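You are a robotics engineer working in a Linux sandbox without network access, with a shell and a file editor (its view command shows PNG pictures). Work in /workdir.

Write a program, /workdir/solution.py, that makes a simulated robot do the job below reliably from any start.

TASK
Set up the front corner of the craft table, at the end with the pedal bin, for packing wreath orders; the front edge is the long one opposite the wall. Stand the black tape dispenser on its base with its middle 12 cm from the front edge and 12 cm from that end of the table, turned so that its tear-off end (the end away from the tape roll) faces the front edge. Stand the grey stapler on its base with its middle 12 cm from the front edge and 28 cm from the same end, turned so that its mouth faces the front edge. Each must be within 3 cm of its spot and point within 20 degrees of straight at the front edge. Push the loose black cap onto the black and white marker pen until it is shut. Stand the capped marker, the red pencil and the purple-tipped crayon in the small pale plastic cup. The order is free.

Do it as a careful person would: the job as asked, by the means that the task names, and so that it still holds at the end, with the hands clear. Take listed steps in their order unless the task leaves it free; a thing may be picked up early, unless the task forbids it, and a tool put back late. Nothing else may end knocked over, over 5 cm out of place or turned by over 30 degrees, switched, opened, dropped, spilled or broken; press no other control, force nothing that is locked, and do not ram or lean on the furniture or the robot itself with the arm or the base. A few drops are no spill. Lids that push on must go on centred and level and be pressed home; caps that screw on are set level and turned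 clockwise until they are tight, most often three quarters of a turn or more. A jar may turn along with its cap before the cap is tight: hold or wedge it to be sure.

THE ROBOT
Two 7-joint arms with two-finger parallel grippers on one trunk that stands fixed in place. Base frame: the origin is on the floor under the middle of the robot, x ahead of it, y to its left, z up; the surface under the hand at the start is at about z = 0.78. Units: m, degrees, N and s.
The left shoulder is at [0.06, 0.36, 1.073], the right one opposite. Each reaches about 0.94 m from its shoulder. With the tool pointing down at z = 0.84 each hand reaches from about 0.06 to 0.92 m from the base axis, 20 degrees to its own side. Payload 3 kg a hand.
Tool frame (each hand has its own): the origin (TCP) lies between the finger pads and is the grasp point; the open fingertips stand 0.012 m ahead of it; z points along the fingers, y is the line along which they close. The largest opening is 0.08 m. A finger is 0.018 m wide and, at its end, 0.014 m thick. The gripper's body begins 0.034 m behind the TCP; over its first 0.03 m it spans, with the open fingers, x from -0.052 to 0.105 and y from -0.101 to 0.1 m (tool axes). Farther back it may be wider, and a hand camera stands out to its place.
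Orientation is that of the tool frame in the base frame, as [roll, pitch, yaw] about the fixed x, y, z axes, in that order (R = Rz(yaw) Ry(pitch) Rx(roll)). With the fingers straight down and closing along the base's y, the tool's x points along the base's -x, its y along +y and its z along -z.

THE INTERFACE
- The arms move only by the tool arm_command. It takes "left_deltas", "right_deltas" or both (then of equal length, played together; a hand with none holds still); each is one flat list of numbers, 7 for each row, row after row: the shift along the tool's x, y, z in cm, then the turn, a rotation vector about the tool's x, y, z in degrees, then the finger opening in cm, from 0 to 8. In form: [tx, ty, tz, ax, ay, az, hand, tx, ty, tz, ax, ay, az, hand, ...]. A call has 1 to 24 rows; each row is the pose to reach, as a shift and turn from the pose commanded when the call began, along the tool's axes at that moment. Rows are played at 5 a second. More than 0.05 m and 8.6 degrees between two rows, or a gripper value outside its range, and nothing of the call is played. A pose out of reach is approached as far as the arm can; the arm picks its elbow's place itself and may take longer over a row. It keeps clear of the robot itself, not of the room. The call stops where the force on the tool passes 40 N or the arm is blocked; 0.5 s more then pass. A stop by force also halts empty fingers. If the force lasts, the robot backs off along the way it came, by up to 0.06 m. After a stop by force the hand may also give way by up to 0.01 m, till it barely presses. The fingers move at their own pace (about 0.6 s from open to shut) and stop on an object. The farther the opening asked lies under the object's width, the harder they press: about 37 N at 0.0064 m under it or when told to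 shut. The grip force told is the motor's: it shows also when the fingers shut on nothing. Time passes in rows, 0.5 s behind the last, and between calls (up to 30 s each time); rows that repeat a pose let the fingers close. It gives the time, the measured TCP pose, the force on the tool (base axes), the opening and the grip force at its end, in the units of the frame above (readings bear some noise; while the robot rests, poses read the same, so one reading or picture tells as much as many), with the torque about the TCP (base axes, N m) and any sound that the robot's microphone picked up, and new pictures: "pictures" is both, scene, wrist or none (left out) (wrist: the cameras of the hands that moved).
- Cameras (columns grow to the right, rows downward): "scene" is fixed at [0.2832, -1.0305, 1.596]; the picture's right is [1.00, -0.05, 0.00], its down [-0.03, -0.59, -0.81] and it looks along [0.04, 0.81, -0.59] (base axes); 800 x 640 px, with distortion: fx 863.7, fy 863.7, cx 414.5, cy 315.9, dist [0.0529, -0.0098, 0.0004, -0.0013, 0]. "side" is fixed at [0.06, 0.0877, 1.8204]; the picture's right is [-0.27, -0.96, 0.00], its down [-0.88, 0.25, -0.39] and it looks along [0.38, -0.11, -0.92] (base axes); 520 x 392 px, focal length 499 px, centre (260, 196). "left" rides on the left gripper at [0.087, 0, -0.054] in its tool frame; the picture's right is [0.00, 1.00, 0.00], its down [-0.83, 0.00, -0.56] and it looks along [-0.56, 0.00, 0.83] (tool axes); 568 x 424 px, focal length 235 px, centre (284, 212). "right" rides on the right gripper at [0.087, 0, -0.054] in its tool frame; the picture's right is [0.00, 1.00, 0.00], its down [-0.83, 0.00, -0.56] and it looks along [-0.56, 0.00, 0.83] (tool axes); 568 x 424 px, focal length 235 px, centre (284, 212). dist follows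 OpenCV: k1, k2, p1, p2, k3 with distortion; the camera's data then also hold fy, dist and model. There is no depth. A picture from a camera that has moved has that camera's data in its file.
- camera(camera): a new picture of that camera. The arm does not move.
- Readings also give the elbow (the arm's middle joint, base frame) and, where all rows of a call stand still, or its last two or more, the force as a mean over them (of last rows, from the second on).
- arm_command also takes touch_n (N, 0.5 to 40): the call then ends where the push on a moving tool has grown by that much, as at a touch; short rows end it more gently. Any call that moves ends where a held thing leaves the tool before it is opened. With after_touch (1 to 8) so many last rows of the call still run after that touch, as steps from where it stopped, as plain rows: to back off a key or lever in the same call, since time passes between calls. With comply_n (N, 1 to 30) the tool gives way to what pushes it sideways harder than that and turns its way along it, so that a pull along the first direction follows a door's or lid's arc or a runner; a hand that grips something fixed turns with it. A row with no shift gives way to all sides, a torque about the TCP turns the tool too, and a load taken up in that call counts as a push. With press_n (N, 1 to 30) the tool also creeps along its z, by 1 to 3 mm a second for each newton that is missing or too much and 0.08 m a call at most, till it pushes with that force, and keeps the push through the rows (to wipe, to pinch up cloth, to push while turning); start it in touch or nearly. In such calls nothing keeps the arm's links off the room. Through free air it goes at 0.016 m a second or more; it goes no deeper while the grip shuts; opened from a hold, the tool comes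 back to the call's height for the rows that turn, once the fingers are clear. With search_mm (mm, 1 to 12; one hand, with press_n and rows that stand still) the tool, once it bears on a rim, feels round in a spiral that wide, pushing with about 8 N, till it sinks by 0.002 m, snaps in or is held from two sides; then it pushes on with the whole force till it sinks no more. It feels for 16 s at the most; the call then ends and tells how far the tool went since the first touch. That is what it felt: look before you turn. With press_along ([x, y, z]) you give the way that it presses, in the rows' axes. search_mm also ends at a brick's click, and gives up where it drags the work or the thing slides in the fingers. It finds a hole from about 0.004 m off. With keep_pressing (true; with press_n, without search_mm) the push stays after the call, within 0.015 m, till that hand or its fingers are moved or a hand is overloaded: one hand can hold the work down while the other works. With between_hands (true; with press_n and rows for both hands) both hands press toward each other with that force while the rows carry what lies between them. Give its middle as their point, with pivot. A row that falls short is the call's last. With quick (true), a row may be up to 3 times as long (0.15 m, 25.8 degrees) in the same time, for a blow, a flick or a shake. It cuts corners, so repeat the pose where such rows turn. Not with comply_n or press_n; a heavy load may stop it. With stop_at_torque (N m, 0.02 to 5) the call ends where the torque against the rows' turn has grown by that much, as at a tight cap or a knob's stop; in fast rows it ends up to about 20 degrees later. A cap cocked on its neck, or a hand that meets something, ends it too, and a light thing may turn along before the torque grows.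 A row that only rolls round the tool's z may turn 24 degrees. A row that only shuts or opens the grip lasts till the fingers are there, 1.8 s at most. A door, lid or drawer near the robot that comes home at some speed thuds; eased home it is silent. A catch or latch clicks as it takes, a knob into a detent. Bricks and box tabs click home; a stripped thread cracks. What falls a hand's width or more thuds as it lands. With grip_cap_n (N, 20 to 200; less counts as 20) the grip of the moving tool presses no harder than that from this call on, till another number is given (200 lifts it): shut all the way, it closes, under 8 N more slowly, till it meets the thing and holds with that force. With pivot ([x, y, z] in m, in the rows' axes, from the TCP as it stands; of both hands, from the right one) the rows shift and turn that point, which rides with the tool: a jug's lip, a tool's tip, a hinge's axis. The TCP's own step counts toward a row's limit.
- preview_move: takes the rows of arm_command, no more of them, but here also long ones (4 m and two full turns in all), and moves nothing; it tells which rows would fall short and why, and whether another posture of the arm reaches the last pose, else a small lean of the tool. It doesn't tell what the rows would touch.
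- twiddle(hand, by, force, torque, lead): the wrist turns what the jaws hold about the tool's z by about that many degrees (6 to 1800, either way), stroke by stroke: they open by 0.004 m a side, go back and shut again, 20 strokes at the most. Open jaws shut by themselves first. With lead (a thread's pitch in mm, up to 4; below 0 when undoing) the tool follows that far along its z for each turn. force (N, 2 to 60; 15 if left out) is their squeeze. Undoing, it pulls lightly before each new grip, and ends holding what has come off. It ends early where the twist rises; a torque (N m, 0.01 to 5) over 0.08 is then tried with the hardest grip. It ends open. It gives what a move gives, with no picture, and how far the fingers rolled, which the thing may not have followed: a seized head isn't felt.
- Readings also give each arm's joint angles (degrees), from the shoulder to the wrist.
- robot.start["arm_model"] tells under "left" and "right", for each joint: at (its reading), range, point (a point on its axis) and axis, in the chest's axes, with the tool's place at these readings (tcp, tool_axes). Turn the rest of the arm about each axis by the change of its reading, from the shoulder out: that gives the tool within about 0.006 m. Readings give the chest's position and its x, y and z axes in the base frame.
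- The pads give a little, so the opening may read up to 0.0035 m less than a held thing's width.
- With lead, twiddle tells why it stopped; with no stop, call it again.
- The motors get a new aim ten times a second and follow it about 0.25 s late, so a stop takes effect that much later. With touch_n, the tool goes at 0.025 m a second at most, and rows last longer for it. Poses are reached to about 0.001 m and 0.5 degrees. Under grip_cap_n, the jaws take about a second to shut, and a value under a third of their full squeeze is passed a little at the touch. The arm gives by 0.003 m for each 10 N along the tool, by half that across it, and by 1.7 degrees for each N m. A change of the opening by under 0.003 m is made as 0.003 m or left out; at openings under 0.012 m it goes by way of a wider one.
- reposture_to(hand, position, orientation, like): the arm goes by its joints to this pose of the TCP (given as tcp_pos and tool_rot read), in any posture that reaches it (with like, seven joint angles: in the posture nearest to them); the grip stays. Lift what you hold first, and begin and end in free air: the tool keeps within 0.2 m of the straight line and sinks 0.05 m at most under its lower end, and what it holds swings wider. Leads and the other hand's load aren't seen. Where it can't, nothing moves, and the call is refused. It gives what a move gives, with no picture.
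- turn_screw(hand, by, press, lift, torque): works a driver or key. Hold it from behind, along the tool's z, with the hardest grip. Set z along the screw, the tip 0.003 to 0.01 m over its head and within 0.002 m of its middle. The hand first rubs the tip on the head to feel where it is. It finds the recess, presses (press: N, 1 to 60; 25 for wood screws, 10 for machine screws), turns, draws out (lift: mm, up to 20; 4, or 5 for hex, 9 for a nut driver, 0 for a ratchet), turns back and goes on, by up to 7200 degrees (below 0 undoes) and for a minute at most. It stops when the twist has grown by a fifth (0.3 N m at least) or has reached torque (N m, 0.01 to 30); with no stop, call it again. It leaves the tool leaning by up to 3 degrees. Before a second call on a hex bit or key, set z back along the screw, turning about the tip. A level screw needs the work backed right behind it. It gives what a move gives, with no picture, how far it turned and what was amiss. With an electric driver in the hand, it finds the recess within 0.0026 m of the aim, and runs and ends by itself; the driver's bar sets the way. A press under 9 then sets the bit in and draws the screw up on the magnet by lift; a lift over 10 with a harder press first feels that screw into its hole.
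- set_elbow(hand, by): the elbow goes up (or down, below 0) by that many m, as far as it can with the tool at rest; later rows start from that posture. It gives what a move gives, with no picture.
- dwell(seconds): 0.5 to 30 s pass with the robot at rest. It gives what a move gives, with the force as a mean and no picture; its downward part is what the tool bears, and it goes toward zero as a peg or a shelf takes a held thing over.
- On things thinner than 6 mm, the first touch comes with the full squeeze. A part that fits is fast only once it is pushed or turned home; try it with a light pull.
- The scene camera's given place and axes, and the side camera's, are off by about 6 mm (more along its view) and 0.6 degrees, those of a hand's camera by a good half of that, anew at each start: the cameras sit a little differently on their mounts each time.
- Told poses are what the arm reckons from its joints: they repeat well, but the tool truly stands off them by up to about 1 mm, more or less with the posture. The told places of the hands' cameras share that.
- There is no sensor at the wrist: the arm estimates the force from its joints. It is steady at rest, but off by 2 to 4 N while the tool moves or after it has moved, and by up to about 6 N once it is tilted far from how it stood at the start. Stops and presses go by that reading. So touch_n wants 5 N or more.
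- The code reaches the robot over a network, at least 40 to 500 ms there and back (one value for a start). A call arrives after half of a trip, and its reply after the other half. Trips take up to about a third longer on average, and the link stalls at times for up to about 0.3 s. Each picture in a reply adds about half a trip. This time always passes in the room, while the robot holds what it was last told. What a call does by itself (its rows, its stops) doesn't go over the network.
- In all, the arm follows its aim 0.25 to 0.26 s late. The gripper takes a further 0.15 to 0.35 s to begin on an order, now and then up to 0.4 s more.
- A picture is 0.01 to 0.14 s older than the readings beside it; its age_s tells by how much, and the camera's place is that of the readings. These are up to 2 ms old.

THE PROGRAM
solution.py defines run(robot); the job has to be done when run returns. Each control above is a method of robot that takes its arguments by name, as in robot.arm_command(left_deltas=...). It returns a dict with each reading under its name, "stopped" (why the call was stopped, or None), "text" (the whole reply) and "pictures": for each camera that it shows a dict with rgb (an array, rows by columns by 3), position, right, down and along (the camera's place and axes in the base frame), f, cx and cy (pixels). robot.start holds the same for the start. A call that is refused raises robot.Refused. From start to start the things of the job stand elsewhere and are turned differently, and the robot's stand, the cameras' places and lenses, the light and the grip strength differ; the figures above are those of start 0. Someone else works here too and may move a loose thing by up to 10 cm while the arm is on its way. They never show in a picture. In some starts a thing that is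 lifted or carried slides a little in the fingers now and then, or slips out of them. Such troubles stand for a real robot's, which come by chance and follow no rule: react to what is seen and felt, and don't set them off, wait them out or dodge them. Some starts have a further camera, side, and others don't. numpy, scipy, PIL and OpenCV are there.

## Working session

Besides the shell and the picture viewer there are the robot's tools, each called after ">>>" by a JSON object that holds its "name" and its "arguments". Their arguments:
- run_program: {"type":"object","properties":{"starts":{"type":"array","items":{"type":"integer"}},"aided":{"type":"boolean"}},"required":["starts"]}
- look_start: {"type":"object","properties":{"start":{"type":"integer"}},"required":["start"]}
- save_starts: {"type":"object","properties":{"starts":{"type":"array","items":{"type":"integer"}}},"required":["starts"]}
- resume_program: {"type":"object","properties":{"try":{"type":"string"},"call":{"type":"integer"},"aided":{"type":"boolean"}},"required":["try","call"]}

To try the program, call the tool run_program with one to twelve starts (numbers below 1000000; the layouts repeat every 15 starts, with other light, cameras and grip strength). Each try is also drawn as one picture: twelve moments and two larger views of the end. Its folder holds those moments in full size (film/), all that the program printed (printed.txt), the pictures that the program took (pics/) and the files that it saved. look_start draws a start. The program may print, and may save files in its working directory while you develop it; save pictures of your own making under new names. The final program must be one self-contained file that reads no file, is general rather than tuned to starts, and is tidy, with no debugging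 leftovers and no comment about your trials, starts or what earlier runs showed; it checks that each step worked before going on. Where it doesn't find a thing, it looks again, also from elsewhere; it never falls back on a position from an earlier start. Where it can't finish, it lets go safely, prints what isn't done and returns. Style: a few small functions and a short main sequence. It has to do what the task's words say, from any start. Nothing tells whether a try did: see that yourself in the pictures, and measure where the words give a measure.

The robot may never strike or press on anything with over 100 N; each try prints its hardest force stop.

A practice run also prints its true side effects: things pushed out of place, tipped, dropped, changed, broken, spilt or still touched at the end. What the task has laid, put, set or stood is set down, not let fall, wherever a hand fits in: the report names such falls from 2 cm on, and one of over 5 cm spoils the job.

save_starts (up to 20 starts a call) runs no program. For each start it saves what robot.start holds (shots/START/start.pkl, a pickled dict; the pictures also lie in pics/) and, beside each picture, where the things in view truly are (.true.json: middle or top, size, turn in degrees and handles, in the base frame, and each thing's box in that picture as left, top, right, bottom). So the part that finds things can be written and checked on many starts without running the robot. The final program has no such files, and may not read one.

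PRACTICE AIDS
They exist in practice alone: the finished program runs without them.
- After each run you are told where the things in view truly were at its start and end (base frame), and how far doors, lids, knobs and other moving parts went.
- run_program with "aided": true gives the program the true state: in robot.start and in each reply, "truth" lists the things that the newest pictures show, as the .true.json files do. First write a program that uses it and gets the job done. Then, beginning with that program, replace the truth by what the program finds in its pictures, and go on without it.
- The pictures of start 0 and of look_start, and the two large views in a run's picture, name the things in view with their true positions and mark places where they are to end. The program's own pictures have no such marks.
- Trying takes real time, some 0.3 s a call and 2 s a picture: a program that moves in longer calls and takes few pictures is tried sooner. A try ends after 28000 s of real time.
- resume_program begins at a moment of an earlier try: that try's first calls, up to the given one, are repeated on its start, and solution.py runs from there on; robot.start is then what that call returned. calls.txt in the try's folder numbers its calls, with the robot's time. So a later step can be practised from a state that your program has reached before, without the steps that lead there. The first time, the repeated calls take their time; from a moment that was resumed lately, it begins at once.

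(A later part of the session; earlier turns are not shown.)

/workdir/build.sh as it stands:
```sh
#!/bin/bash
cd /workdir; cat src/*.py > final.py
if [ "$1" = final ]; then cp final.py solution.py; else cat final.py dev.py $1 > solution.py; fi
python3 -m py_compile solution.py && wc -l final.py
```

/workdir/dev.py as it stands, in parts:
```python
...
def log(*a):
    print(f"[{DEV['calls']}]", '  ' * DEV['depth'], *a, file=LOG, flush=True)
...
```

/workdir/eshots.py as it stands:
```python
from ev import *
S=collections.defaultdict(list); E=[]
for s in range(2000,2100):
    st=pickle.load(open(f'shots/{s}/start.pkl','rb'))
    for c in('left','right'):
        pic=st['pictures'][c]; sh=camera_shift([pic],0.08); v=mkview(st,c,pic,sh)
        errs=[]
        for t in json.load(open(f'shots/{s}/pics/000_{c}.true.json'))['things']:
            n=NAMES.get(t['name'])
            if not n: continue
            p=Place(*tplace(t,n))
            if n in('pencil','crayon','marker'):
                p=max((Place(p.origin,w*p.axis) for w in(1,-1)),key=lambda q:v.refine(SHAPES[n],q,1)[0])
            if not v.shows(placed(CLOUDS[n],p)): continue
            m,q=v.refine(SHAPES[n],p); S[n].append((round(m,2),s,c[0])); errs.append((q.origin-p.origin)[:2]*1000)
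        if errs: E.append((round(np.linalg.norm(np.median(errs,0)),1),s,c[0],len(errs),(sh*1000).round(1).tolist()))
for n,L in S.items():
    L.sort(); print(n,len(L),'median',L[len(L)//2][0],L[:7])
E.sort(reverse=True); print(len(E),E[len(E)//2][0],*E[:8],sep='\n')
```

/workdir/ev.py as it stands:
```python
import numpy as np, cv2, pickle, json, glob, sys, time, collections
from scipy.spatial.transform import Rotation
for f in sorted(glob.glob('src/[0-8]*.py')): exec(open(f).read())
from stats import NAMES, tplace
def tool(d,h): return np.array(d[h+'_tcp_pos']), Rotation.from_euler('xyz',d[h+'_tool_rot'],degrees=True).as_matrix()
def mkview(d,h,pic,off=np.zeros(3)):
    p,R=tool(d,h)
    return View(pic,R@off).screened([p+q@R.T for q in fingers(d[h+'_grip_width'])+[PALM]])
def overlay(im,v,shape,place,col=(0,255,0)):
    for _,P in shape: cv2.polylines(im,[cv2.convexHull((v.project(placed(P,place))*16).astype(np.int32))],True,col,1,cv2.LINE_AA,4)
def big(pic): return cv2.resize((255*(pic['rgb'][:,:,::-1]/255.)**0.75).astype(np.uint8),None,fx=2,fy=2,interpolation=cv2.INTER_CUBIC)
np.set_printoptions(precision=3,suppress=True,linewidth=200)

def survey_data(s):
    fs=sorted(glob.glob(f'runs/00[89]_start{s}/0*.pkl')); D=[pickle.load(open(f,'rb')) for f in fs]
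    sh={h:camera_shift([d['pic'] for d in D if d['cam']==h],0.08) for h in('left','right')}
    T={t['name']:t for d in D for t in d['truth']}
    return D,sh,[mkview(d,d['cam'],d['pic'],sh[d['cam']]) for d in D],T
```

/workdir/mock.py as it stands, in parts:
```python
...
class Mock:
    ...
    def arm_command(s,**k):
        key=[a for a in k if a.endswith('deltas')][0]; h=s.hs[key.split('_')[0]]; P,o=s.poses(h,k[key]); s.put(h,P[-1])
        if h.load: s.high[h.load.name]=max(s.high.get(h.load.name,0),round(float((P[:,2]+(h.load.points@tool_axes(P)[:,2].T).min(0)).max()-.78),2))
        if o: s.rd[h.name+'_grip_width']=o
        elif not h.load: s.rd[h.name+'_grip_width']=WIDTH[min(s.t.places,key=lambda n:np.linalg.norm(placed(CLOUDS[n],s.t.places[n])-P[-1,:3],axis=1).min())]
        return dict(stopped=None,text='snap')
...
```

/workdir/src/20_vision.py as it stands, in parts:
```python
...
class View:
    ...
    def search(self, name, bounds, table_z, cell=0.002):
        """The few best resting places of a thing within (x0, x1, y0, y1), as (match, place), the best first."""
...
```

```bash
cd /workdir; ./build.sh
```

```text
1291 final.py
```

>>> {"name": "run_program", "arguments": {"starts": [66,2047,2089,2052,2014,2068,2053,2025,2093,2079,2083,2057], "aided": true}}

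```text
start 66: the program ran to its end; ended at 500 s after 240 calls; force stops 0; side effects: none; picture: runs/032_start66/film.png
truly, at the start (base frame, m): marker pen middle [0.491, -0.11, 0.789], turned 0.0 degrees; glue stick cup middle [0.551, -0.204, 0.81], turned 113.0 degrees; pencil middle [0.304, 0.159, 0.784], turned -94.0 degrees; crayon middle [0.405, 0.322, 0.784], turned 92.0 degrees; tape dispenser middle [0.43, 0.0, 0.816], turned -120.0 degrees; craft table right corner top [0.38, -0.21, 0.78], turned -90.0 degrees; stapler middle [0.302, 0.341, 0.796], turned -90.0 degrees; bead jar lid middle [0.765, -0.255, 0.859], turned -90.0 degrees; sponge middle [0.68, -0.34, 0.796]; marker pen cap middle [0.49, -0.31, 0.802], turned -90.0 degrees; bead jar middle [0.765, -0.255, 0.821], turned -90.0 degrees; small bowl middle [0.66, -0.18, 0.801], turned -90.0 degrees; brush water jar middle [0.82, -0.36, 0.822], turned -90.0 degrees; welcome sign middle [0.763, 0.472, 0.801], turned -84.0 degrees; paint dish middle [0.835, -0.16, 0.793], turned -90.0 degrees
truly, at the end (base frame, m): marker pen middle [0.548, -0.219, 0.841], turned -173.0 degrees; glue stick cup middle [0.551, -0.205, 0.81], turned 113.0 degrees; pencil middle [0.545, -0.185, 0.867], turned 65.0 degrees; crayon middle [0.555, -0.19, 0.825], turned -38.0 degrees; tape dispenser middle [0.369, -0.309, 0.816], turned 0.0 degrees; craft table right corner top [0.38, -0.21, 0.78], turned -90.0 degrees; stapler middle [0.368, -0.147, 0.796], turned 0.0 degrees; marker pen cap middle [0.546, -0.244, 0.887], turned -26.0 degrees
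truly, parts that move: stapler arm turns from 0 (shut) to 9 (open) degrees: -0 at the start, -0 to 0.4 on the way, -0 at the end
Done: the capped marker is in its place.
Done: the dispenser is in its place.
Done: the stapler is in its place.
Done: the crayon is in its place.
Done: the pencil is in its place.
cpu 111 calls 239 MB 431

start 2047: the program ran to its end; ended at 530 s after 241 calls; force stops 0; side effects: none; picture: runs/032_start2047/film.png
truly, at the start (base frame, m): marker pen middle [0.541, -0.01, 0.789], turned 0.0 degrees; glue stick cup middle [0.714, 0.135, 0.81], turned -107.0 degrees; pencil middle [0.384, 0.138, 0.784], turned 97.0 degrees; crayon middle [0.402, 0.281, 0.784], turned -20.0 degrees; tape dispenser middle [0.519, 0.145, 0.816], turned -120.0 degrees; craft table right corner top [0.43, -0.11, 0.78], turned -90.0 degrees; stapler middle [0.371, 0.441, 0.796], turned -90.0 degrees; marker pen cap middle [0.54, -0.21, 0.802], turned -90.0 degrees; small bowl middle [0.71, -0.08, 0.801], turned -90.0 degrees; bead jar lid middle [0.815, -0.155, 0.859], turned -90.0 degrees; stapler arm middle [0.371, 0.44, 0.821], turned to -0.0 degrees (shut 0.0, open 9.0); sponge middle [0.73, -0.24, 0.796]; bead jar middle [0.815, -0.155, 0.821], turned -90.0 degrees; brush water jar middle [0.87, -0.26, 0.822], turned -90.0 degrees; paint dish middle [0.885, -0.06, 0.793], turned -90.0 degrees
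truly, at the end (base frame, m): marker pen middle [0.711, 0.12, 0.84], turned 171.0 degrees; glue stick cup middle [0.715, 0.134, 0.81], turned -108.0 degrees; pencil middle [0.731, 0.129, 0.87], turned 43.0 degrees; crayon middle [0.713, 0.149, 0.825], turned -143.0 degrees; tape dispenser middle [0.42, -0.213, 0.816], turned 0.0 degrees; craft table right corner top [0.43, -0.11, 0.78], turned -90.0 degrees; stapler middle [0.424, -0.052, 0.796], turned 0.0 degrees
truly, parts that move: stapler arm turns from 0 (shut) to 9 (open) degrees: -0 at the start, -0 to -0 on the way, -0 at the end
Done: the capped marker is in its place.
Done: the dispenser is in its place.
Done: the stapler is in its place.
Done: the crayon is in its place.
Done: the pencil is in its place.
cpu 111 calls 241 MB 419

start 2089: the program ran to its end; ended at 536 s after 258 calls; force stops 0; side effects: none; picture: runs/032_start2089/film.png
truly, at the start (base frame, m): marker pen middle [0.441, 0.04, 0.789], turned 0.0 degrees; glue stick cup middle [0.55, 0.216, 0.81], turned -112.0 degrees; pencil middle [0.265, 0.185, 0.784], turned 85.0 degrees; crayon middle [0.404, 0.482, 0.784], turned -20.0 degrees; tape dispenser middle [0.38, 0.15, 0.816], turned -120.0 degrees; craft table right corner top [0.33, -0.06, 0.78], turned -90.0 degrees; stapler middle [0.395, 0.347, 0.796], turned -90.0 degrees; marker pen cap middle [0.44, -0.16, 0.802], turned -90.0 degrees; stapler arm middle [0.395, 0.346, 0.821], turned to -0.0 degrees (shut 0.0, open 9.0); small bowl middle [0.61, -0.03, 0.801], turned -90.0 degrees; bead jar lid middle [0.715, -0.105, 0.859], turned -90.0 degrees; sponge middle [0.63, -0.19, 0.796]; bead jar middle [0.715, -0.105, 0.821], turned -90.0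 degrees
truly, at the end (base frame, m): marker pen middle [0.553, 0.201, 0.841], turned -176.0 degrees; glue stick cup middle [0.55, 0.216, 0.81], turned -112.0 degrees; pencil middle [0.521, 0.221, 0.859], turned -32.0 degrees; crayon middle [0.548, 0.229, 0.824], turned -140.0 degrees; tape dispenser middle [0.32, -0.159, 0.816], turned 0.0 degrees; craft table right corner top [0.33, -0.06, 0.78], turned -90.0 degrees; stapler middle [0.32, 0.001, 0.796], turned 0.0 degrees
truly, parts that move: stapler arm turns from 0 (shut) to 9 (open) degrees: -0 at the start, -0 to 0.1 on the way, -0 at the end
Done: the capped marker is in its place.
Done: the dispenser is in its place.
Done: the stapler is in its place.
Done: the crayon is in its place.
Done: the pencil is in its place.
cpu 106 calls 257 MB 421

start 2052: the program ran to its end; ended at 545 s after 258 calls; force stops 0; side effects: none; picture: runs/032_start2052/film.png
truly, at the start (base frame, m): marker pen middle [0.691, -0.11, 0.789], turned 0.0 degrees; glue stick cup middle [0.741, 0.017, 0.81], turned 101.0 degrees; pencil middle [0.468, 0.077, 0.784], turned 92.0 degrees; crayon middle [0.637, 0.186, 0.784], turned -40.0 degrees; tape dispenser middle [0.63, 0.0, 0.816], turned -120.0 degrees; craft table right corner top [0.58, -0.21, 0.78], turned -90.0 degrees; stapler middle [0.467, 0.327, 0.796], turned -90.0 degrees; stapler arm middle [0.467, 0.325, 0.821], turned to -0.0 degrees (shut 0.0, open 9.0); marker pen cap middle [0.69, -0.31, 0.802], turned -90.0 degrees
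truly, at the end (base frame, m): marker pen middle [0.742, 0.001, 0.84], turned -174.0 degrees; glue stick cup middle [0.744, 0.016, 0.81], turned 100.0 degrees; pencil middle [0.729, 0.011, 0.87], turned 155.0 degrees; crayon middle [0.748, 0.03, 0.825], turned -46.0 degrees; tape dispenser middle [0.566, -0.308, 0.816], turned 0.0 degrees; craft table right corner top [0.58, -0.21, 0.78], turned -90.0 degrees; stapler middle [0.569, -0.149, 0.796], turned 1.0 degrees
truly, parts that move: stapler arm turns from 0 (shut) to 9 (open) degrees: -0 at the start, -0 to -0 on the way, -0 at the end
Done: the capped marker is in its place.
Done: the dispenser is in its place.
Done: the stapler is in its place.
Done: the crayon is in its place.
Done: the pencil is in its place.
cpu 120 calls 258 MB 414

start 2014: the program ran to its end; ended at 627 s after 300 calls; force stops 0; side effects: none; picture: runs/032_start2014/film.png
truly, at the start (base frame, m): marker pen middle [0.441, 0.04, 0.789], turned 0.0 degrees; glue stick cup middle [0.55, 0.216, 0.81], turned -112.0 degrees; pencil middle [0.265, 0.185, 0.784], turned 85.0 degrees; crayon middle [0.404, 0.482, 0.784], turned -20.0 degrees; tape dispenser middle [0.38, 0.15, 0.816], turned -120.0 degrees; craft table right corner top [0.33, -0.06, 0.78], turned -90.0 degrees; stapler middle [0.395, 0.347, 0.796], turned -90.0 degrees; bead jar lid middle [0.715, -0.105, 0.859], turned -90.0 degrees; stapler arm middle [0.395, 0.346, 0.821], turned to -0.0 degrees (shut 0.0, open 9.0); small bowl middle [0.61, -0.03, 0.801], turned -90.0 degrees; bead jar middle [0.715, -0.105, 0.821], turned -90.0 degrees; sponge middle [0.63, -0.19, 0.796]; marker pen cap middle [0.44, -0.16, 0.802], turned -90.0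 degrees; welcome sign middle [0.713, 0.622, 0.801], turned -84.0 degrees; brush water jar middle [0.77, -0.21, 0.822], turned -90.0 degrees; paint dish middle [0.785, -0.01, 0.793], turned -90.0 degrees
truly, at the end (base frame, m): marker pen middle [0.553, 0.201, 0.84], turned 179.0 degrees; glue stick cup middle [0.551, 0.215, 0.81], turned -112.0 degrees; pencil middle [0.542, 0.186, 0.858], turned 93.0 degrees; crayon middle [0.566, 0.209, 0.826], turned 94.0 degrees; tape dispenser middle [0.319, -0.162, 0.816], turned 0.0 degrees; craft table right corner top [0.33, -0.06, 0.78], turned -90.0 degrees; stapler middle [0.319, -0.001, 0.796], turned -1.0 degrees
truly, parts that move: stapler arm turns from 0 (shut) to 9 (open) degrees: -0 at the start, -0 to 0.4 on the way, -0 at the end
Setback: the stapler slipped out of the fingers
Done: the capped marker is in its place.
Done: the dispenser is in its place.
Done: the stapler is in its place.
Done: the crayon is in its place.
Done: the pencil is in its place.
cpu 174 calls 300 MB 448

start 2068: the program ran to its end; ended at 471 s after 232 calls; force stops 0; side effects: none; picture: runs/032_start2068/film.png
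truly, at the start (base frame, m): marker pen middle [0.541, 0.04, 0.789], turned 0.0 degrees; glue stick cup middle [0.598, 0.121, 0.81], turned -67.0 degrees; pencil middle [0.352, 0.206, 0.784], turned -106.0 degrees; crayon middle [0.547, 0.307, 0.784], turned 13.0 degrees; tape dispenser middle [0.48, 0.15, 0.816], turned -120.0 degrees; craft table right corner top [0.43, -0.06, 0.78], turned -90.0 degrees; stapler middle [0.562, 0.5, 0.796], turned -90.0 degrees; bead jar lid middle [0.815, -0.105, 0.859], turned -90.0 degrees; marker pen cap middle [0.54, -0.16, 0.802], turned -90.0 degrees; sponge middle [0.73, -0.19, 0.796]; stapler arm middle [0.562, 0.498, 0.821], turned to -0.0 degrees (shut 0.0, open 9.0); small bowl middle [0.71, -0.03, 0.801], turned -90.0 degrees; bead jar middle [0.815, -0.105, 0.821], turned -90.0 degrees; brush water jar middle [0.87, -0.21, 0.822], turned -90.0 degrees; paint dish middle [0.885, -0.01, 0.793], turned -90.0 degrees
truly, at the end (base frame, m): marker pen middle [0.599, 0.105, 0.84], turned -165.0 degrees; glue stick cup middle [0.6, 0.12, 0.81], turned -68.0 degrees; pencil middle [0.595, 0.117, 0.869], turned -46.0 degrees; crayon middle [0.613, 0.106, 0.829], turned 71.0 degrees; tape dispenser middle [0.421, -0.158, 0.816], turned 0.0 degrees; craft table right corner top [0.43, -0.06, 0.78], turned -90.0 degrees; stapler middle [0.421, 0.002, 0.796], turned 0.0 degrees
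truly, parts that move: stapler arm turns from 0 (shut) to 9 (open) degrees: -0 at the start, -0 to 0.4 on the way, -0 at the end
Done: the capped marker is in its place.
Done: the dispenser is in its place.
Done: the stapler is in its place.
Done: the crayon is in its place.
Done: the pencil is in its place.
cpu 95 calls 232 MB 419

start 2053: the program ran to its end; ended at 509 s after 231 calls; force stops 0; side effects: none; picture: runs/032_start2053/film.png
truly, at the start (base frame, m): marker pen middle [0.541, 0.04, 0.789], turned 0.0 degrees; glue stick cup middle [0.598, 0.121, 0.81], turned -67.0 degrees; pencil middle [0.352, 0.206, 0.784], turned -106.0 degrees; crayon middle [0.547, 0.307, 0.784], turned 13.0 degrees; tape dispenser middle [0.48, 0.15, 0.816], turned -120.0 degrees; craft table right corner top [0.43, -0.06, 0.78], turned -90.0 degrees; stapler middle [0.562, 0.5, 0.796], turned -90.0 degrees; stapler arm middle [0.562, 0.499, 0.821], turned to -0.0 degrees (shut 0.0, open 9.0); marker pen cap middle [0.54, -0.16, 0.802], turned -90.0 degrees; small bowl middle [0.71, -0.03, 0.801], turned -90.0 degrees; sponge middle [0.73, -0.19, 0.796]
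truly, at the end (base frame, m): marker pen middle [0.602, 0.107, 0.841], turned -166.0 degrees; glue stick cup middle [0.599, 0.121, 0.81], turned -67.0 degrees; pencil middle [0.584, 0.148, 0.859], turned 99.0 degrees; crayon middle [0.595, 0.135, 0.825], turned -136.0 degrees; tape dispenser middle [0.42, -0.159, 0.816], turned 0.0 degrees; craft table right corner top [0.43, -0.06, 0.78], turned -90.0 degrees; stapler middle [0.422, 0.002, 0.796], turned 0.0 degrees
truly, parts that move: stapler arm turns from 0 (shut) to 9 (open) degrees: -0 at the start, -0 to 0.2 on the way, -0 at the end
Done: the capped marker is in its place.
Done: the dispenser is in its place.
Done: the stapler is in its place.
Done: the crayon is in its place.
Done: the pencil is in its place.
cpu 103 calls 231 MB 419

start 2025: the program ran to its end; ended at 597 s after 304 calls; force stops 0; side effects: none; picture: runs/032_start2025/film.png
truly, at the start (base frame, m): marker pen middle [0.491, -0.06, 0.789], turned 0.0 degrees; glue stick cup middle [0.578, 0.0, 0.81], turned 92.0 degrees; pencil middle [0.3, 0.03, 0.784], turned -90.0 degrees; crayon middle [0.438, 0.185, 0.784], turned -142.0 degrees; tape dispenser middle [0.43, 0.05, 0.816], turned -120.0 degrees; craft table right corner top [0.38, -0.16, 0.78], turned -90.0 degrees; stapler middle [0.342, 0.365, 0.796], turned -90.0 degrees; bead jar lid middle [0.765, -0.205, 0.859], turned -90.0 degrees; sponge middle [0.68, -0.29, 0.796]; marker pen cap middle [0.49, -0.26, 0.802], turned -90.0 degrees; bead jar middle [0.765, -0.205, 0.821], turned -90.0 degrees; small bowl middle [0.66, -0.13, 0.801], turned -90.0 degrees; brush water jar middle [0.82, -0.31, 0.822], turned -90.0 degrees; welcome sign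 middle [0.763, 0.522, 0.801], turned -84.0 degrees; stapler arm middle [0.342, 0.364, 0.821], turned to -0.0 degrees (shut 0.0, open 9.0); paint dish middle [0.835, -0.11, 0.793], turned -90.0 degrees
truly, at the end (base frame, m): marker pen middle [0.577, -0.015, 0.84], turned -169.0 degrees; glue stick cup middle [0.577, -0.001, 0.81], turned 92.0 degrees; pencil middle [0.586, -0.014, 0.869], turned 41.0 degrees; crayon middle [0.582, 0.014, 0.825], turned -48.0 degrees; tape dispenser middle [0.368, -0.257, 0.816], turned 0.0 degrees; craft table right corner top [0.38, -0.16, 0.78], turned -90.0 degrees; stapler middle [0.37, -0.097, 0.796], turned 0.0 degrees
truly, parts that move: stapler arm turns from 0 (shut) to 9 (open) degrees: -0 at the start, -0 to 0.3 on the way, -0 at the end
Setback: the fingers missed the stapler
Done: the capped marker is in its place.
Done: the dispenser is in its place.
Done: the stapler is in its place.
Done: the crayon is in its place.
Done: the pencil is in its place.
cpu 129 calls 302 MB 423

start 2093: the program ran to its end; ended at 520 s after 236 calls; force stops 0; side effects: none; picture: runs/032_start2093/film.png
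truly, at the start (base frame, m): marker pen middle [0.491, 0.04, 0.789], turned 0.0 degrees; glue stick cup middle [0.555, 0.159, 0.81], turned -15.0 degrees; pencil middle [0.262, 0.139, 0.784], turned 88.0 degrees; crayon middle [0.408, 0.375, 0.784], turned 132.0 degrees; tape dispenser middle [0.43, 0.15, 0.816], turned -120.0 degrees; craft table right corner top [0.38, -0.06, 0.78], turned -90.0 degrees; stapler middle [0.5, 0.491, 0.796], turned -90.0 degrees; stapler arm middle [0.5, 0.49, 0.821], turned to -0.0 degrees (shut 0.0, open 9.0); bead jar lid middle [0.765, -0.105, 0.859], turned -90.0 degrees; small bowl middle [0.66, -0.03, 0.801], turned -90.0 degrees; bead jar middle [0.765, -0.105, 0.821], turned -90.0 degrees; sponge middle [0.68, -0.19, 0.796]; marker pen cap middle [0.49, -0.16, 0.802], turned -90.0 degrees; paint dish middle [0.835, -0.01, 0.793], turned -90.0 degrees; brush water jar middle [0.82, -0.21, 0.822], turned -90.0 degrees; welcome sign middle [0.763, 0.622, 0.801], turned -84.0 degrees
truly, at the end (base frame, m): marker pen middle [0.553, 0.141, 0.84], turned -174.0 degrees; glue stick cup middle [0.552, 0.156, 0.81], turned -16.0 degrees; pencil middle [0.524, 0.163, 0.866], turned -26.0 degrees; crayon middle [0.567, 0.151, 0.83], turned -92.0 degrees; tape dispenser middle [0.366, -0.16, 0.816], turned 0.0 degrees; craft table right corner top [0.38, -0.06, 0.78], turned -90.0 degrees; stapler middle [0.37, 0.001, 0.796], turned 0.0 degrees
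truly, parts that move: stapler arm turns from 0 (shut) to 9 (open) degrees: -0 at the start, -0 to 0.1 on the way, -0 at the end
Done: the capped marker is in its place.
Done: the dispenser is in its place.
Done: the stapler is in its place.
Done: the crayon is in its place.
Done: the pencil is in its place.
cpu 114 calls 236 MB 421

start 2079: the program ran to its end; ended at 515 s after 237 calls; force stops 0; side effects: none; picture: runs/032_start2079/film.png
truly, at the start (base frame, m): marker pen middle [0.541, -0.16, 0.789], turned 0.0 degrees; glue stick cup middle [0.747, -0.042, 0.81], turned 21.0 degrees; pencil middle [0.327, -0.015, 0.784], turned -84.0 degrees; crayon middle [0.468, 0.269, 0.784], turned -57.0 degrees; tape dispenser middle [0.492, 0.017, 0.816], turned -120.0 degrees; craft table right corner top [0.43, -0.26, 0.78], turned -90.0 degrees; stapler middle [0.313, 0.257, 0.796], turned -90.0 degrees; marker pen cap middle [0.54, -0.36, 0.802], turned -90.0 degrees; small bowl middle [0.71, -0.23, 0.801], turned -90.0 degrees; bead jar lid middle [0.815, -0.305, 0.859], turned -90.0 degrees; stapler arm middle [0.313, 0.256, 0.821], turned to -0.0 degrees (shut 0.0, open 9.0); sponge middle [0.73, -0.39, 0.796]; bead jar middle [0.815, -0.305, 0.821], turned -90.0 degrees
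truly, at the end (base frame, m): marker pen middle [0.75, -0.058, 0.84], turned -175.0 degrees; glue stick cup middle [0.747, -0.043, 0.81], turned 21.0 degrees; pencil middle [0.749, -0.045, 0.868], turned 154.0 degrees; crayon middle [0.756, -0.027, 0.827], turned -51.0 degrees; tape dispenser middle [0.42, -0.366, 0.816], turned 0.0 degrees; craft table right corner top [0.43, -0.26, 0.78], turned -90.0 degrees; stapler middle [0.417, -0.206, 0.796], turned 0.0 degrees
truly, parts that move: stapler arm turns from 0 (shut) to 9 (open) degrees: -0 at the start, -0 to 0.1 on the way, -0 at the end
Done: the capped marker is in its place.
Done: the dispenser is in its place.
Done: the stapler is in its place.
Done: the crayon is in its place.
Done: the pencil is in its place.
cpu 117 calls 237 MB 420

start 2083: the program ran to its end; ended at 719 s after 328 calls; force stops 0; side effects: none; picture: runs/032_start2083/film.png
truly, at the start (base frame, m): marker pen middle [0.541, 0.04, 0.789], turned 0.0 degrees; glue stick cup middle [0.598, 0.121, 0.81], turned -67.0 degrees; pencil middle [0.352, 0.206, 0.784], turned -106.0 degrees; crayon middle [0.547, 0.307, 0.784], turned 13.0 degrees; tape dispenser middle [0.48, 0.15, 0.816], turned -120.0 degrees; craft table right corner top [0.43, -0.06, 0.78], turned -90.0 degrees; stapler middle [0.562, 0.5, 0.796], turned -90.0 degrees; bead jar lid middle [0.815, -0.105, 0.859], turned -90.0 degrees; stapler arm middle [0.562, 0.498, 0.821], turned to -0.0 degrees (shut 0.0, open 9.0); marker pen cap middle [0.54, -0.16, 0.802], turned -90.0 degrees; small bowl middle [0.71, -0.03, 0.801], turned -90.0 degrees; sponge middle [0.73, -0.19, 0.796]; bead jar middle [0.815, -0.105, 0.821], turned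 -90.0 degrees; brush water jar middle [0.87, -0.21, 0.822], turned -90.0 degrees; paint dish middle [0.885, -0.01, 0.793], turned -90.0 degrees
truly, at the end (base frame, m): marker pen middle [0.6, 0.105, 0.84], turned -166.0 degrees; glue stick cup middle [0.599, 0.12, 0.81], turned -66.0 degrees; pencil middle [0.582, 0.145, 0.86], turned 102.0 degrees; crayon middle [0.609, 0.132, 0.825], turned -63.0 degrees; tape dispenser middle [0.418, -0.16, 0.816], turned 1.0 degrees; craft table right corner top [0.43, -0.06, 0.78], turned -90.0 degrees; stapler middle [0.419, 0.0, 0.796], turned 0.0 degrees
truly, parts that move: stapler arm turns from 0 (shut) to 9 (open) degrees: -0 at the start, -0 to 3.4 on the way, -0 at the end
Setback: the stapler slipped out of the fingers
Setback: the pencil slipped out of the fingers
Done: the capped marker is in its place.
Done: the dispenser is in its place.
Done: the stapler is in its place.
Done: the crayon is in its place.
Done: the pencil is in its place.
cpu 203 calls 328 MB 449

start 2057: the program ran to its end; ended at 546 s after 242 calls; force stops 0; side effects: none; picture: runs/032_start2057/film.png
truly, at the start (base frame, m): marker pen middle [0.541, -0.06, 0.789], turned 0.0 degrees; glue stick cup middle [0.635, 0.009, 0.81], turned -163.0 degrees; pencil middle [0.35, 0.03, 0.784], turned -90.0 degrees; crayon middle [0.386, 0.391, 0.784], turned -78.0 degrees; tape dispenser middle [0.499, 0.117, 0.816], turned -120.0 degrees; craft table right corner top [0.43, -0.16, 0.78], turned -90.0 degrees; stapler middle [0.347, 0.24, 0.796], turned -90.0 degrees; marker pen cap middle [0.54, -0.26, 0.802], turned -90.0 degrees; stapler arm middle [0.347, 0.239, 0.821], turned to -0.0 degrees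 (shut 0.0, open 9.0); small bowl middle [0.71, -0.13, 0.801], turned -90.0 degrees; sponge middle [0.73, -0.29, 0.796]; bead jar lid middle [0.815, -0.205, 0.859], turned -90.0 degrees; bead jar middle [0.815, -0.205, 0.821], turned -90.0 degrees
truly, at the end (base frame, m): marker pen middle [0.636, -0.007, 0.84], turned -179.0 degrees; glue stick cup middle [0.635, 0.007, 0.81], turned -162.0 degrees; pencil middle [0.649, -0.02, 0.86], turned 90.0 degrees; crayon middle [0.623, 0.016, 0.826], turned 88.0 degrees; tape dispenser middle [0.42, -0.26, 0.816], turned 0.0 degrees; craft table right corner top [0.43, -0.16, 0.78], turned -90.0 degrees; stapler middle [0.417, -0.102, 0.796], turned 0.0 degrees
truly, parts that move: stapler arm turns from 0 (shut) to 9 (open) degrees: -0 at the start, -0 to -0 on the way, -0 at the end
Done: the capped marker is in its place.
Done: the dispenser is in its place.
Done: the stapler is in its place.
Done: the crayon is in its place.
Done: the pencil is in its place.
cpu 125 calls 242 MB 416
```

```bash
cd /workdir; for s in 2014 2083 2025; do echo == $s; grep -B9 -A9 "SETBACK" runs/032_start$s/log.txt | grep -v "stock\|overview\|survey" | cut -c1-150; done
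```

```text
== 2014
[125]      find stapler True 0.63 err mm [-1.2, -1.3, -16.0] az 88 tilt 90 true -90.0 0
[125]    > fetch stapler
[129]      approach left [ 0.394  0.34   0.906 87.851  0.   ] j [  5 -18  -2 168  -1  31 -88]
[130]      find stapler True 0.7 err mm [1.2, 1.6, -16.0] az 89 tilt 90 true -90.0 0
[133]      feel left left mm 0.6 F [ 0.9 -0.1  0. ]
[134]      grip left 0 0.0354
[134]    > set_down left
[136]      STOP stopped in row 16 (left hand): the held thing left the tool; the commanded pose is now the measured one
[137]      grip left 0.061 0.0609
[137]      SETBACK the stapler slipped out of the fingers
[137]  > let_go
[142]        truth stapler [0.324, 0.029, 0.796] -7.0 0 pic 23
[159]    > look_into_cup
[162]      find cup True 0.66 err mm [-0.2, -0.5, 0.0] az 0 tilt 0 true -112.0 0
[167]      find cup True 0.53 err mm [-0.2, 0.0, 0.0] az 0 tilt 0 true -112.0 0
[167]      in cup capped marker True [0.65, 0.64] err mm [-1.3, -0.5, -2.9] az -88 tilt 26 true -179.0 29
== 2083
[123]      find stapler True 0.63 err mm [-1.6, -2.7, -16.3] az 90 tilt 90 true -90.0 0
[123]    > fetch stapler
[127]      approach left [ 0.561  0.493  0.906 90.358  0.   ] j [ -11   10   -4  134    1   37 -106]
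[128]      find stapler True 0.68 err mm [-1.4, 1.5, -16.3] az 89 tilt 90 true -90.0 0
[131]      feel left left mm 0.5 F [-1.5 -2.1 -0.8]
[132]      grip left 0 0.0354
[132]    > set_down left
[134]      STOP stopped in row 7 (left hand): the held thing left the tool; the commanded pose is now the measured one
[135]      grip left 0.061 0.0613
[135]      SETBACK the stapler slipped out of the fingers
[135]  > let_go
[140]        truth stapler [0.529, 0.414, 0.796] -73.0 0 pic 23
[157]    > look_into_cup
[160]      find cup True 0.74 err mm [-1.9, -0.2, -0.3] az 0 tilt 0 true -67.0 0
[165]      find cup True 0.63 err mm [0.1, 1.3, -0.3] az 0 tilt 0 true -67.0 0
[165]      in cup capped marker True [0.6, 0.6] err mm [-0.1, 0.8, -3.3] az -95 tilt 26 true -167.0 29
--
[221]  > stand_in_cup pencil
[221]    > fetch pencil
[227]      approach right [   0.334    0.156    0.874 -105.895  -10.   ] j [ 52  20  10 128  -2  23 -12]
[228]      find pencil True 0.79 err mm [-0.7, -1.9, -0.6] az -106 tilt 90 true -106.0 0
[231]      feel right left mm 0.2 F [-1.5 -1.7 -1.2]
[232]      grip right 0 0.0059
[232]    > lower_into_cup right
[234]      STOP stopped in row 5 (right hand): the held thing left the tool; the commanded pose is now the measured one
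[235]      grip right 0.0314 0.031
[235]      SETBACK the pencil slipped out of the fingers
[235]  > let_go
[242]        truth pencil [0.361, 0.198, 0.784] -99.0 18 pic 41
[259]    > look_into_cup
[262]      find cup True 0.72 err mm [-1.6, 0.2, -0.3] az 0 tilt 0 true -67.0 0
[267]      find cup True 0.61 err mm [0.9, 1.5, -0.3] az 0 tilt 0 true -67.0 0
[267]      in cup capped marker True [0.59, 0.58] err mm [0.3, 2.0, -3.3] az -96 tilt 26 true -167.0 29
== 2025
[116]  > stand_on_spot stapler
[116]    > look_from_side stapler
[121]      find stapler True 0.66 err mm [0.6, 0.9, -15.8] az 89 tilt 90 true -90.0 0
[121]    > fetch stapler
[124]      REFUSED reposture_to it found no way there; nothing moved {'position': [0.34, 0.36, 1.08], 'orientation': [180.0, -0.0, -91.43]}
[127]      approach right [  0.342   0.361   0.906 268.568   0.   ] j [ 51  57  31  61 -27  68  -9]
[128]      find stapler True 0.67 err mm [-1.0, -1.8, -15.8] az 89 tilt 90 true -90.0 0
[132]      feel right left mm 8.0 F [ 0.2 -0.3  1.5]
[133]      grip right 0.061 0.0607
[134]      SETBACK the fingers missed the stapler
[134]  > let_go
[139]        truth stapler [0.319, 0.436, 0.796] -94.0 0 pic 23
[156]    > look_into_cup
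[159]      find cup True 0.7 err mm [-2.2, -0.1, 0.2] az 0 tilt 0 true 92.0 0
[164]      find cup True 0.57 err mm [-0.2, 0.6, 0.2] az 0 tilt 0 true 92.0 0
[164]      in cup capped marker True [0.62, 0.58] err mm [-2.4, 1.1, -2.7] az -89 tilt 26 true -173.0 29
```

View /workdir/runs/032_start2083/film.png

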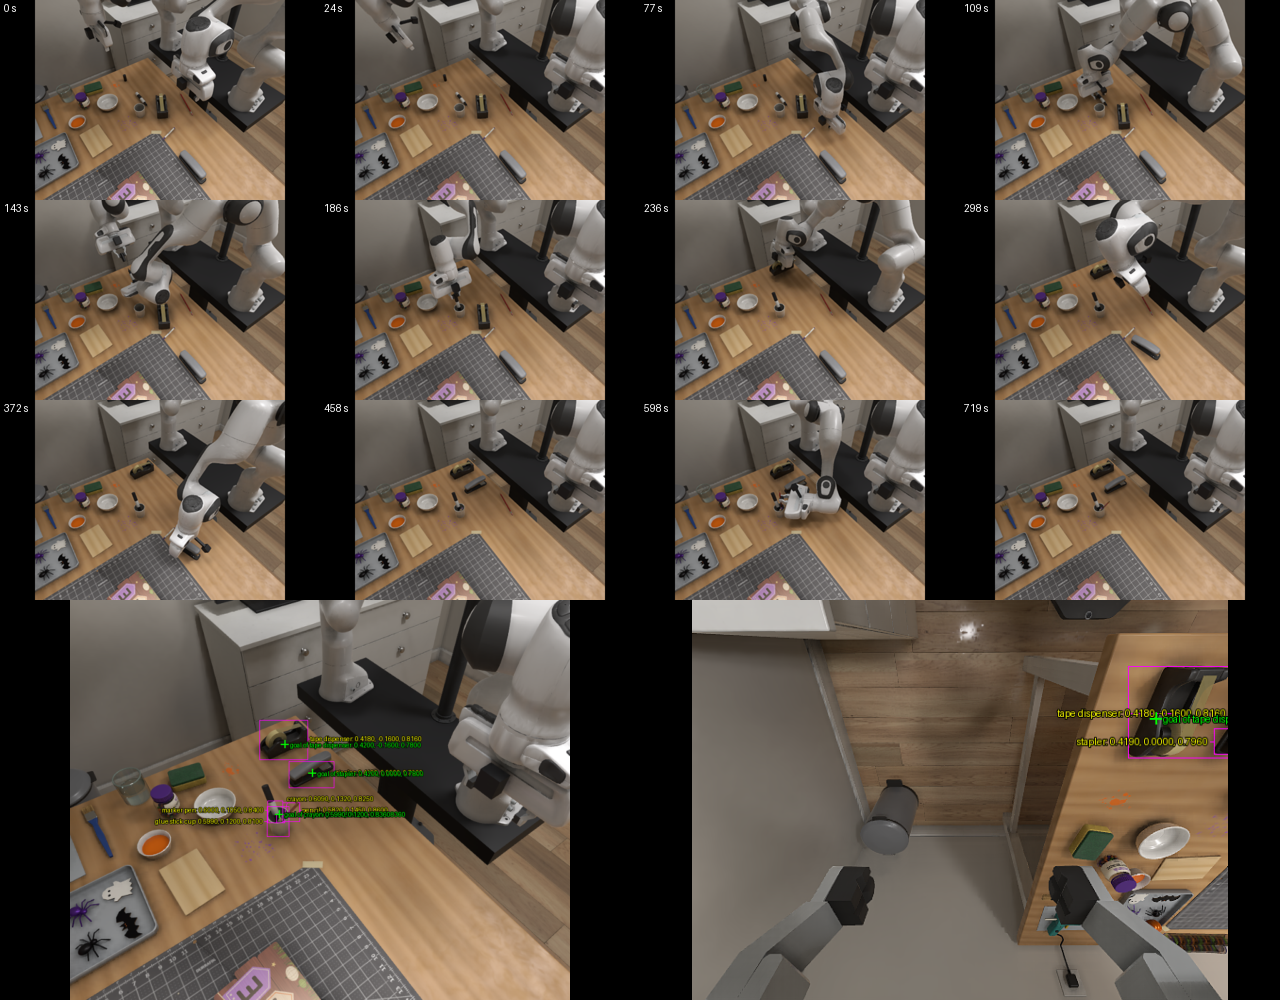

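```bash
cd /workdir; grep -h "SETBACK" runs/0{17,19,20,23,32}_*/log.txt $(ls runs/026_*/log.txt | grep -v start66) | sed 's/.*SETBACK//' | sort | uniq -c | sort -rn; ls -d runs/0{17,19,20,23,26,32}_* | wc -l; grep -h "REFUSED" runs/0{23,26,32}_*/log.txt | sed 's/.*REFUSED//; s/{.*//' | sort | uniq -c; grep -h "find .* False" runs/0{23,26,32}_*/log.txt | awk '{print $3}' | sort | uniq -c; grep -h "in cup .* False" runs/0{23,26,32}_*/log.txt | awk '{print $4}' | sort | uniq -c
```

```text
     15  no hand has room and reach for it
      8  the dispenser slipped out of the fingers
      7  the stapler slipped out of the fingers
      3  the pencil is not to be seen in the cup
      3  the fingers missed the pencil
      3  the fingers missed the cap
      3  the crayon slipped out of the fingers
      2  the pencil slipped out of the fingers
      2  the fingers missed the stapler
      2  the cap slipped out of the fingers
      1  the right hand was stopped on its way
      1  the pencil is not where it was
      1  the fingers missed the crayon
      1  the fallen cap slipped out of the fingers
      1  the fallen cap is not where it was
      1  the dispenser is not where it was
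      1  the cap is not where it was
      1  the cap does not snap on
57
      9  reposture_to it found no way there; nothing moved 
     77 cup
     13 crayon
     10 pencil
```

```bash
cd /workdir; python3 - <<'E'
import glob,re,collections
S=collections.defaultdict(list)
for f in glob.glob('runs/02[36]_*/log.txt')+glob.glob('runs/032_*/log.txt'):
    step=None
    for l in open(f):
        m=re.search(r'> (\w+)',l)
        if m: step=m[1]
        m=re.search(r'find (.+?) (True|False) ([\d.]+) err',l)
        if m: S[m[1],step].append((float(m[3]),f.split('/')[1][9:]))
for k in sorted(S):
    L=sorted(S[k]); print(k,len(L),'med',L[len(L)//2][0],L[:5])
E
```

```text
('cap', 'fetch') 35 med 0.89 [(0.87, '50'), (0.88, '2047'), (0.88, '2053'), (0.88, '2068'), (0.88, '45')]
('crayon', 'fetch') 36 med 0.82 [(0.75, '48'), (0.75, '63'), (0.77, '52'), (0.79, '2025'), (0.79, '53')]
('cup', 'look_into_cup') 344 med 0.68 [(0.43, '2089'), (0.47, '2025'), (0.47, '2089'), (0.48, '2014'), (0.48, '46')]
('cup', 'lower_into_cup') 212 med 0.64 [(0.33, '48'), (0.36, '49'), (0.36, '65'), (0.37, '2025'), (0.37, '46')]
('dispenser', 'fetch') 40 med 0.81 [(0.68, '67'), (0.7, '2083'), (0.76, '45'), (0.78, '2057'), (0.78, '50')]
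('dispenser', 'look_from_side') 74 med 0.77 [(0.67, '46'), (0.69, '2068'), (0.69, '2093'), (0.69, '59'), (0.69, '61')]
('dispenser', 'set_down') 35 med 0.81 [(0.73, '2083'), (0.76, '2068'), (0.77, '2093'), (0.78, '46'), (0.78, '61')]
('marker', 'fetch') 36 med 0.84 [(0.75, '2052'), (0.8, '2052'), (0.82, '2014'), (0.82, '2053'), (0.83, '2025')]
('marker', 'set_down') 1 med 0.74 [(0.74, '2052')]
('pencil', 'fetch') 41 med 0.79 [(0.73, '46'), (0.74, '61'), (0.75, '55'), (0.75, '65'), (0.76, '2053')]
('stapler', 'fetch') 42 med 0.69 [(0.6, '59'), (0.63, '55'), (0.64, '2079'), (0.64, '54'), (0.65, '2053')]
('stapler', 'look_from_side') 75 med 0.65 [(0.6, '2079'), (0.6, '59'), (0.6, '66'), (0.61, '54'), (0.61, '62')]
('stapler', 'set_down') 34 med 0.72 [(0.67, '2025'), (0.68, '45'), (0.69, '46'), (0.7, '2079'), (0.7, '2089')]
```

```bash
cd /workdir; grep -n "grip .* 0 0\.\|> fetch" runs/032_start2057/log.txt | cut -c1-80; grep -h -B3 "SETBACK the \(dispenser\|stapler\) slipped" runs/0{17,19,20,23,26,32}_*/log.txt | grep STOP | cut -c1-70; grep -l "slipped" runs/0{17,19,20,23,26,32}_*/log.txt | while read f; do echo $f $(grep -o "the [a-z ]* slipped" $f | sed 's/the //; s/ slipped//'); done
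cat > solution.py <<'E'
import numpy as np
def run(robot):
    r=robot.start
    h='left' if r['left_grip_width']<.075 else 'right'
    def say(tag):
        t=robot.camera(camera=h)
        T=[(x['name'],np.round(np.array(x['centre'])-r[h+'_tcp_pos'],4).tolist(),x['yaw'],x['tilt']) for x in t['truth'] if x['name'] in('stapler','tape dispenser') and x['centre'][2]>.83]
        print(tag,r[h+'_grip_width'],r[h+'_finger_force'],r['stopped'],T)
    def go(rows,**k):
        return robot.arm_command(**{h+'_deltas':[float(v) for row in rows for v in (*row,0)]},**k)
    r=go([(0,0,-3*k,0,0,0) for k in (1,2,3,4,4)]); say('lifted')
    for n in range(3):
        r=go([(0,0,-4.5*(k%2),0,0,0) for k in range(1,25)]); say('z')
        r=go([(0,4*((k//2)%2),0,0,0,0) for k in range(1,25)]); say('y')
        r=go([(0,0,-9*((k//2)%2),0,0,0) for k in range(1,25)],quick=True); say('quick z')
    r=go([(0,0,3*k,0,0,0) for k in (1,2,3,3.9,3.9)])
E
```

```text
21:[36]      > fetch marker
25:[45]        grip left 0 0.0168
27:[48]      > fetch cap
32:[55]        grip right 0 0.0177
67:[93]    > fetch dispenser
70:[102]      grip right 0 0.058
81:[122]    > fetch stapler
85:[133]      grip right 0 0.0354
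95:[143]    > fetch crayon
99:[152]      grip right 0 0.0067
116:[172]    > fetch pencil
120:[183]      grip left 0 0.0055
[171]      STOP stopped in row 15 (right hand): the held thing left th
[144]      STOP stopped in row 4 (right hand): the held thing left the
[108]      STOP stopped in row 10 (right hand): the held thing left th
[207]      STOP stopped in row 21 (right hand): the held thing left th
[113]      STOP stopped in row 20 (right hand): the held thing left th
[112]      STOP stopped in row 4 (left hand): the held thing left the 
[159]      STOP stopped in row 15 (left hand): the held thing left the
[124]      STOP stopped in row 4 (right hand): the held thing left the
[202]      STOP stopped in row 8 (right hand): the held thing left the
[138]      STOP stopped in row 16 (right hand): the held thing left th
[141]      STOP stopped in row 19 (right hand): the held thing left th
[140]      STOP stopped in row 16 (right hand): the held thing left th
[136]      STOP stopped in row 16 (left hand): the held thing left the
[134]      STOP stopped in row 7 (left hand): the held thing left the 
runs/017_start7/log.txt crayon crayon
runs/019_start30/log.txt cap dispenser
runs/019_start35/log.txt stapler
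runs/019_start37/log.txt crayon
runs/020_start32/log.txt dispenser
runs/020_start41/log.txt cap fallen cap
runs/020_start42/log.txt dispenser
runs/020_start44/log.txt dispenser
runs/023_start45/log.txt dispenser dispenser
runs/023_start50/log.txt dispenser stapler
runs/023_start51/log.txt stapler
runs/023_start54/log.txt stapler
runs/023_start55/log.txt dispenser
runs/026_start62/log.txt pencil
runs/026_start64/log.txt stapler
runs/032_start2014/log.txt stapler
runs/032_start2083/log.txt stapler pencil
```

>>> {"name": "resume_program", "arguments": {"try": "032_start2057", "call": 102, "aided": true}}

```text
start 2057: the program ran to its end; ended at 281 s after 21 calls; force stops 0; side effects: tape dispenser is still touched; picture: runs/033_start2057/film.png
truly, at the start (base frame, m): marker pen middle [0.541, -0.06, 0.789], turned 0.0 degrees; glue stick cup middle [0.635, 0.009, 0.81], turned -163.0 degrees; pencil middle [0.35, 0.03, 0.784], turned -90.0 degrees; crayon middle [0.386, 0.391, 0.784], turned -78.0 degrees; tape dispenser middle [0.499, 0.117, 0.816], turned -120.0 degrees; craft table right corner top [0.43, -0.16, 0.78], turned -90.0 degrees; stapler middle [0.347, 0.24, 0.796], turned -90.0 degrees; marker pen cap middle [0.54, -0.26, 0.802], turned -90.0 degrees; stapler arm middle [0.347, 0.239, 0.821], turned to -0.0 degrees (shut 0.0, open 9.0); small bowl middle [0.71, -0.13, 0.801], turned -90.0 degrees; sponge middle [0.73, -0.29, 0.796]; bead jar lid middle [0.815, -0.205, 0.859], turned -90.0 degrees; bead jar middle [0.815, -0.205, 0.821], turned -90.0 degrees
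truly, at the end (base frame, m): marker pen middle [0.635, -0.006, 0.84], turned 180.0 degrees; glue stick cup middle [0.635, 0.008, 0.81], turned -163.0 degrees; pencil middle [0.35, 0.03, 0.784], turned -90.0 degrees; crayon middle [0.386, 0.391, 0.784], turned -78.0 degrees; tape dispenser middle [0.499, 0.11, 0.816], turned -123.0 degrees; craft table right corner top [0.43, -0.16, 0.78], turned -90.0 degrees; stapler middle [0.347, 0.24, 0.796], turned -90.0 degrees; stapler arm middle [0.347, 0.239, 0.821], turned to -0.0 degrees (shut 0.0, open 9.0); marker pen cap middle [0.633, -0.031, 0.887], turned -32.0 degrees; small bowl middle [0.71, -0.13, 0.801], turned -90.0 degrees; plywood plaque middle [0.85, 0.03, 0.783], turned -86.0 degrees; bead jar middle [0.815, -0.205, 0.821], turned -90.0 degrees; bead jar lid middle [0.815, -0.205, 0.859], turned -90.0 degrees; paint dish middle [0.885, -0.11, 0.793], turned -90.0 degrees
truly, parts that move: stapler arm turns from 0 (shut) to 9 (open) degrees: -0 at the start, -0 to -0 on the way, -0 at the end
lifted 0.0 25.6 None []
z 0.0 25.9 None []
y 0.0 26.1 None []
quick z 0.0 25.8 None []
z 0.0 25.7 None []
y 0.0 25.6 None []
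quick z 0.0 25.4 None []
z 0.0 25.2 None []
y 0.0 25.5 None []
quick z 0.0 25.1 None []
```

>>> {"name": "resume_program", "arguments": {"try": "032_start2057", "call": 133, "aided": true}}

```text
start 2057: the program ran to its end; ended at 352 s after 21 calls; force stops 0; side effects: stapler arm is still touched; picture: runs/034_start2057/film.png
truly, at the start (base frame, m): marker pen middle [0.541, -0.06, 0.789], turned 0.0 degrees; glue stick cup middle [0.635, 0.009, 0.81], turned -163.0 degrees; pencil middle [0.35, 0.03, 0.784], turned -90.0 degrees; crayon middle [0.386, 0.391, 0.784], turned -78.0 degrees; tape dispenser middle [0.499, 0.117, 0.816], turned -120.0 degrees; craft table right corner top [0.43, -0.16, 0.78], turned -90.0 degrees; stapler middle [0.347, 0.24, 0.796], turned -90.0 degrees; marker pen cap middle [0.54, -0.26, 0.802], turned -90.0 degrees; stapler arm middle [0.347, 0.239, 0.821], turned to -0.0 degrees (shut 0.0, open 9.0); small bowl middle [0.71, -0.13, 0.801], turned -90.0 degrees; sponge middle [0.73, -0.29, 0.796]; bead jar lid middle [0.815, -0.205, 0.859], turned -90.0 degrees; bead jar middle [0.815, -0.205, 0.821], turned -90.0 degrees
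truly, at the end (base frame, m): marker pen middle [0.635, -0.006, 0.84], turned 180.0 degrees; glue stick cup middle [0.635, 0.008, 0.81], turned -163.0 degrees; pencil middle [0.35, 0.03, 0.784], turned -90.0 degrees; crayon middle [0.386, 0.391, 0.784], turned -78.0 degrees; tape dispenser middle [0.42, -0.26, 0.816], turned 0.0 degrees; craft table right corner top [0.43, -0.16, 0.78], turned -90.0 degrees; stapler middle [0.347, 0.245, 0.798], turned -90.0 degrees; stapler arm middle [0.347, 0.244, 0.823], turned to -0.0 degrees (shut 0.0, open 9.0); marker pen cap middle [0.633, -0.031, 0.887], turned -32.0 degrees
truly, parts that move: stapler arm turns from 0 (shut) to 9 (open) degrees: -0 at the start, -0 to -0 on the way, -0 at the end
lifted 0.0354 33.1 None [('stapler', [-0.0002, 0.0072, -0.029], -90.0, 0)]
z 0.0354 33.2 None [('stapler', [-0.0002, 0.0072, -0.0295], -90.0, 0)]
y 0.0354 32.8 None [('stapler', [-0.0004, 0.008, -0.0293], -90.0, 0)]
quick z 0.0354 33.1 None [('stapler', [0.0003, 0.0096, -0.0295], -90.0, 0)]
z 0.0354 32.8 None [('stapler', [0.0006, 0.0094, -0.0301], -90.0, 0)]
y 0.0354 33.4 None [('stapler', [0.0012, 0.0098, -0.0298], -90.0, 0)]
quick z 0.0351 32.6 None [('stapler', [0.0005, 0.0108, -0.033], -90.0, 0)]
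z 0.0351 33.7 None [('stapler', [-0.0002, 0.012, -0.0303], -90.0, 0)]
y 0.0351 32.9 None [('stapler', [0.0008, 0.0108, -0.0307], -90.0, 0)]
quick z 0.0351 32.5 None [('stapler', [-0.0002, 0.0129, -0.0327], -90.0, 0)]
```

```bash
cd /workdir; sed -i "s/h='left' if .*/h='right'/" solution.py
```

```text
(no output)
```

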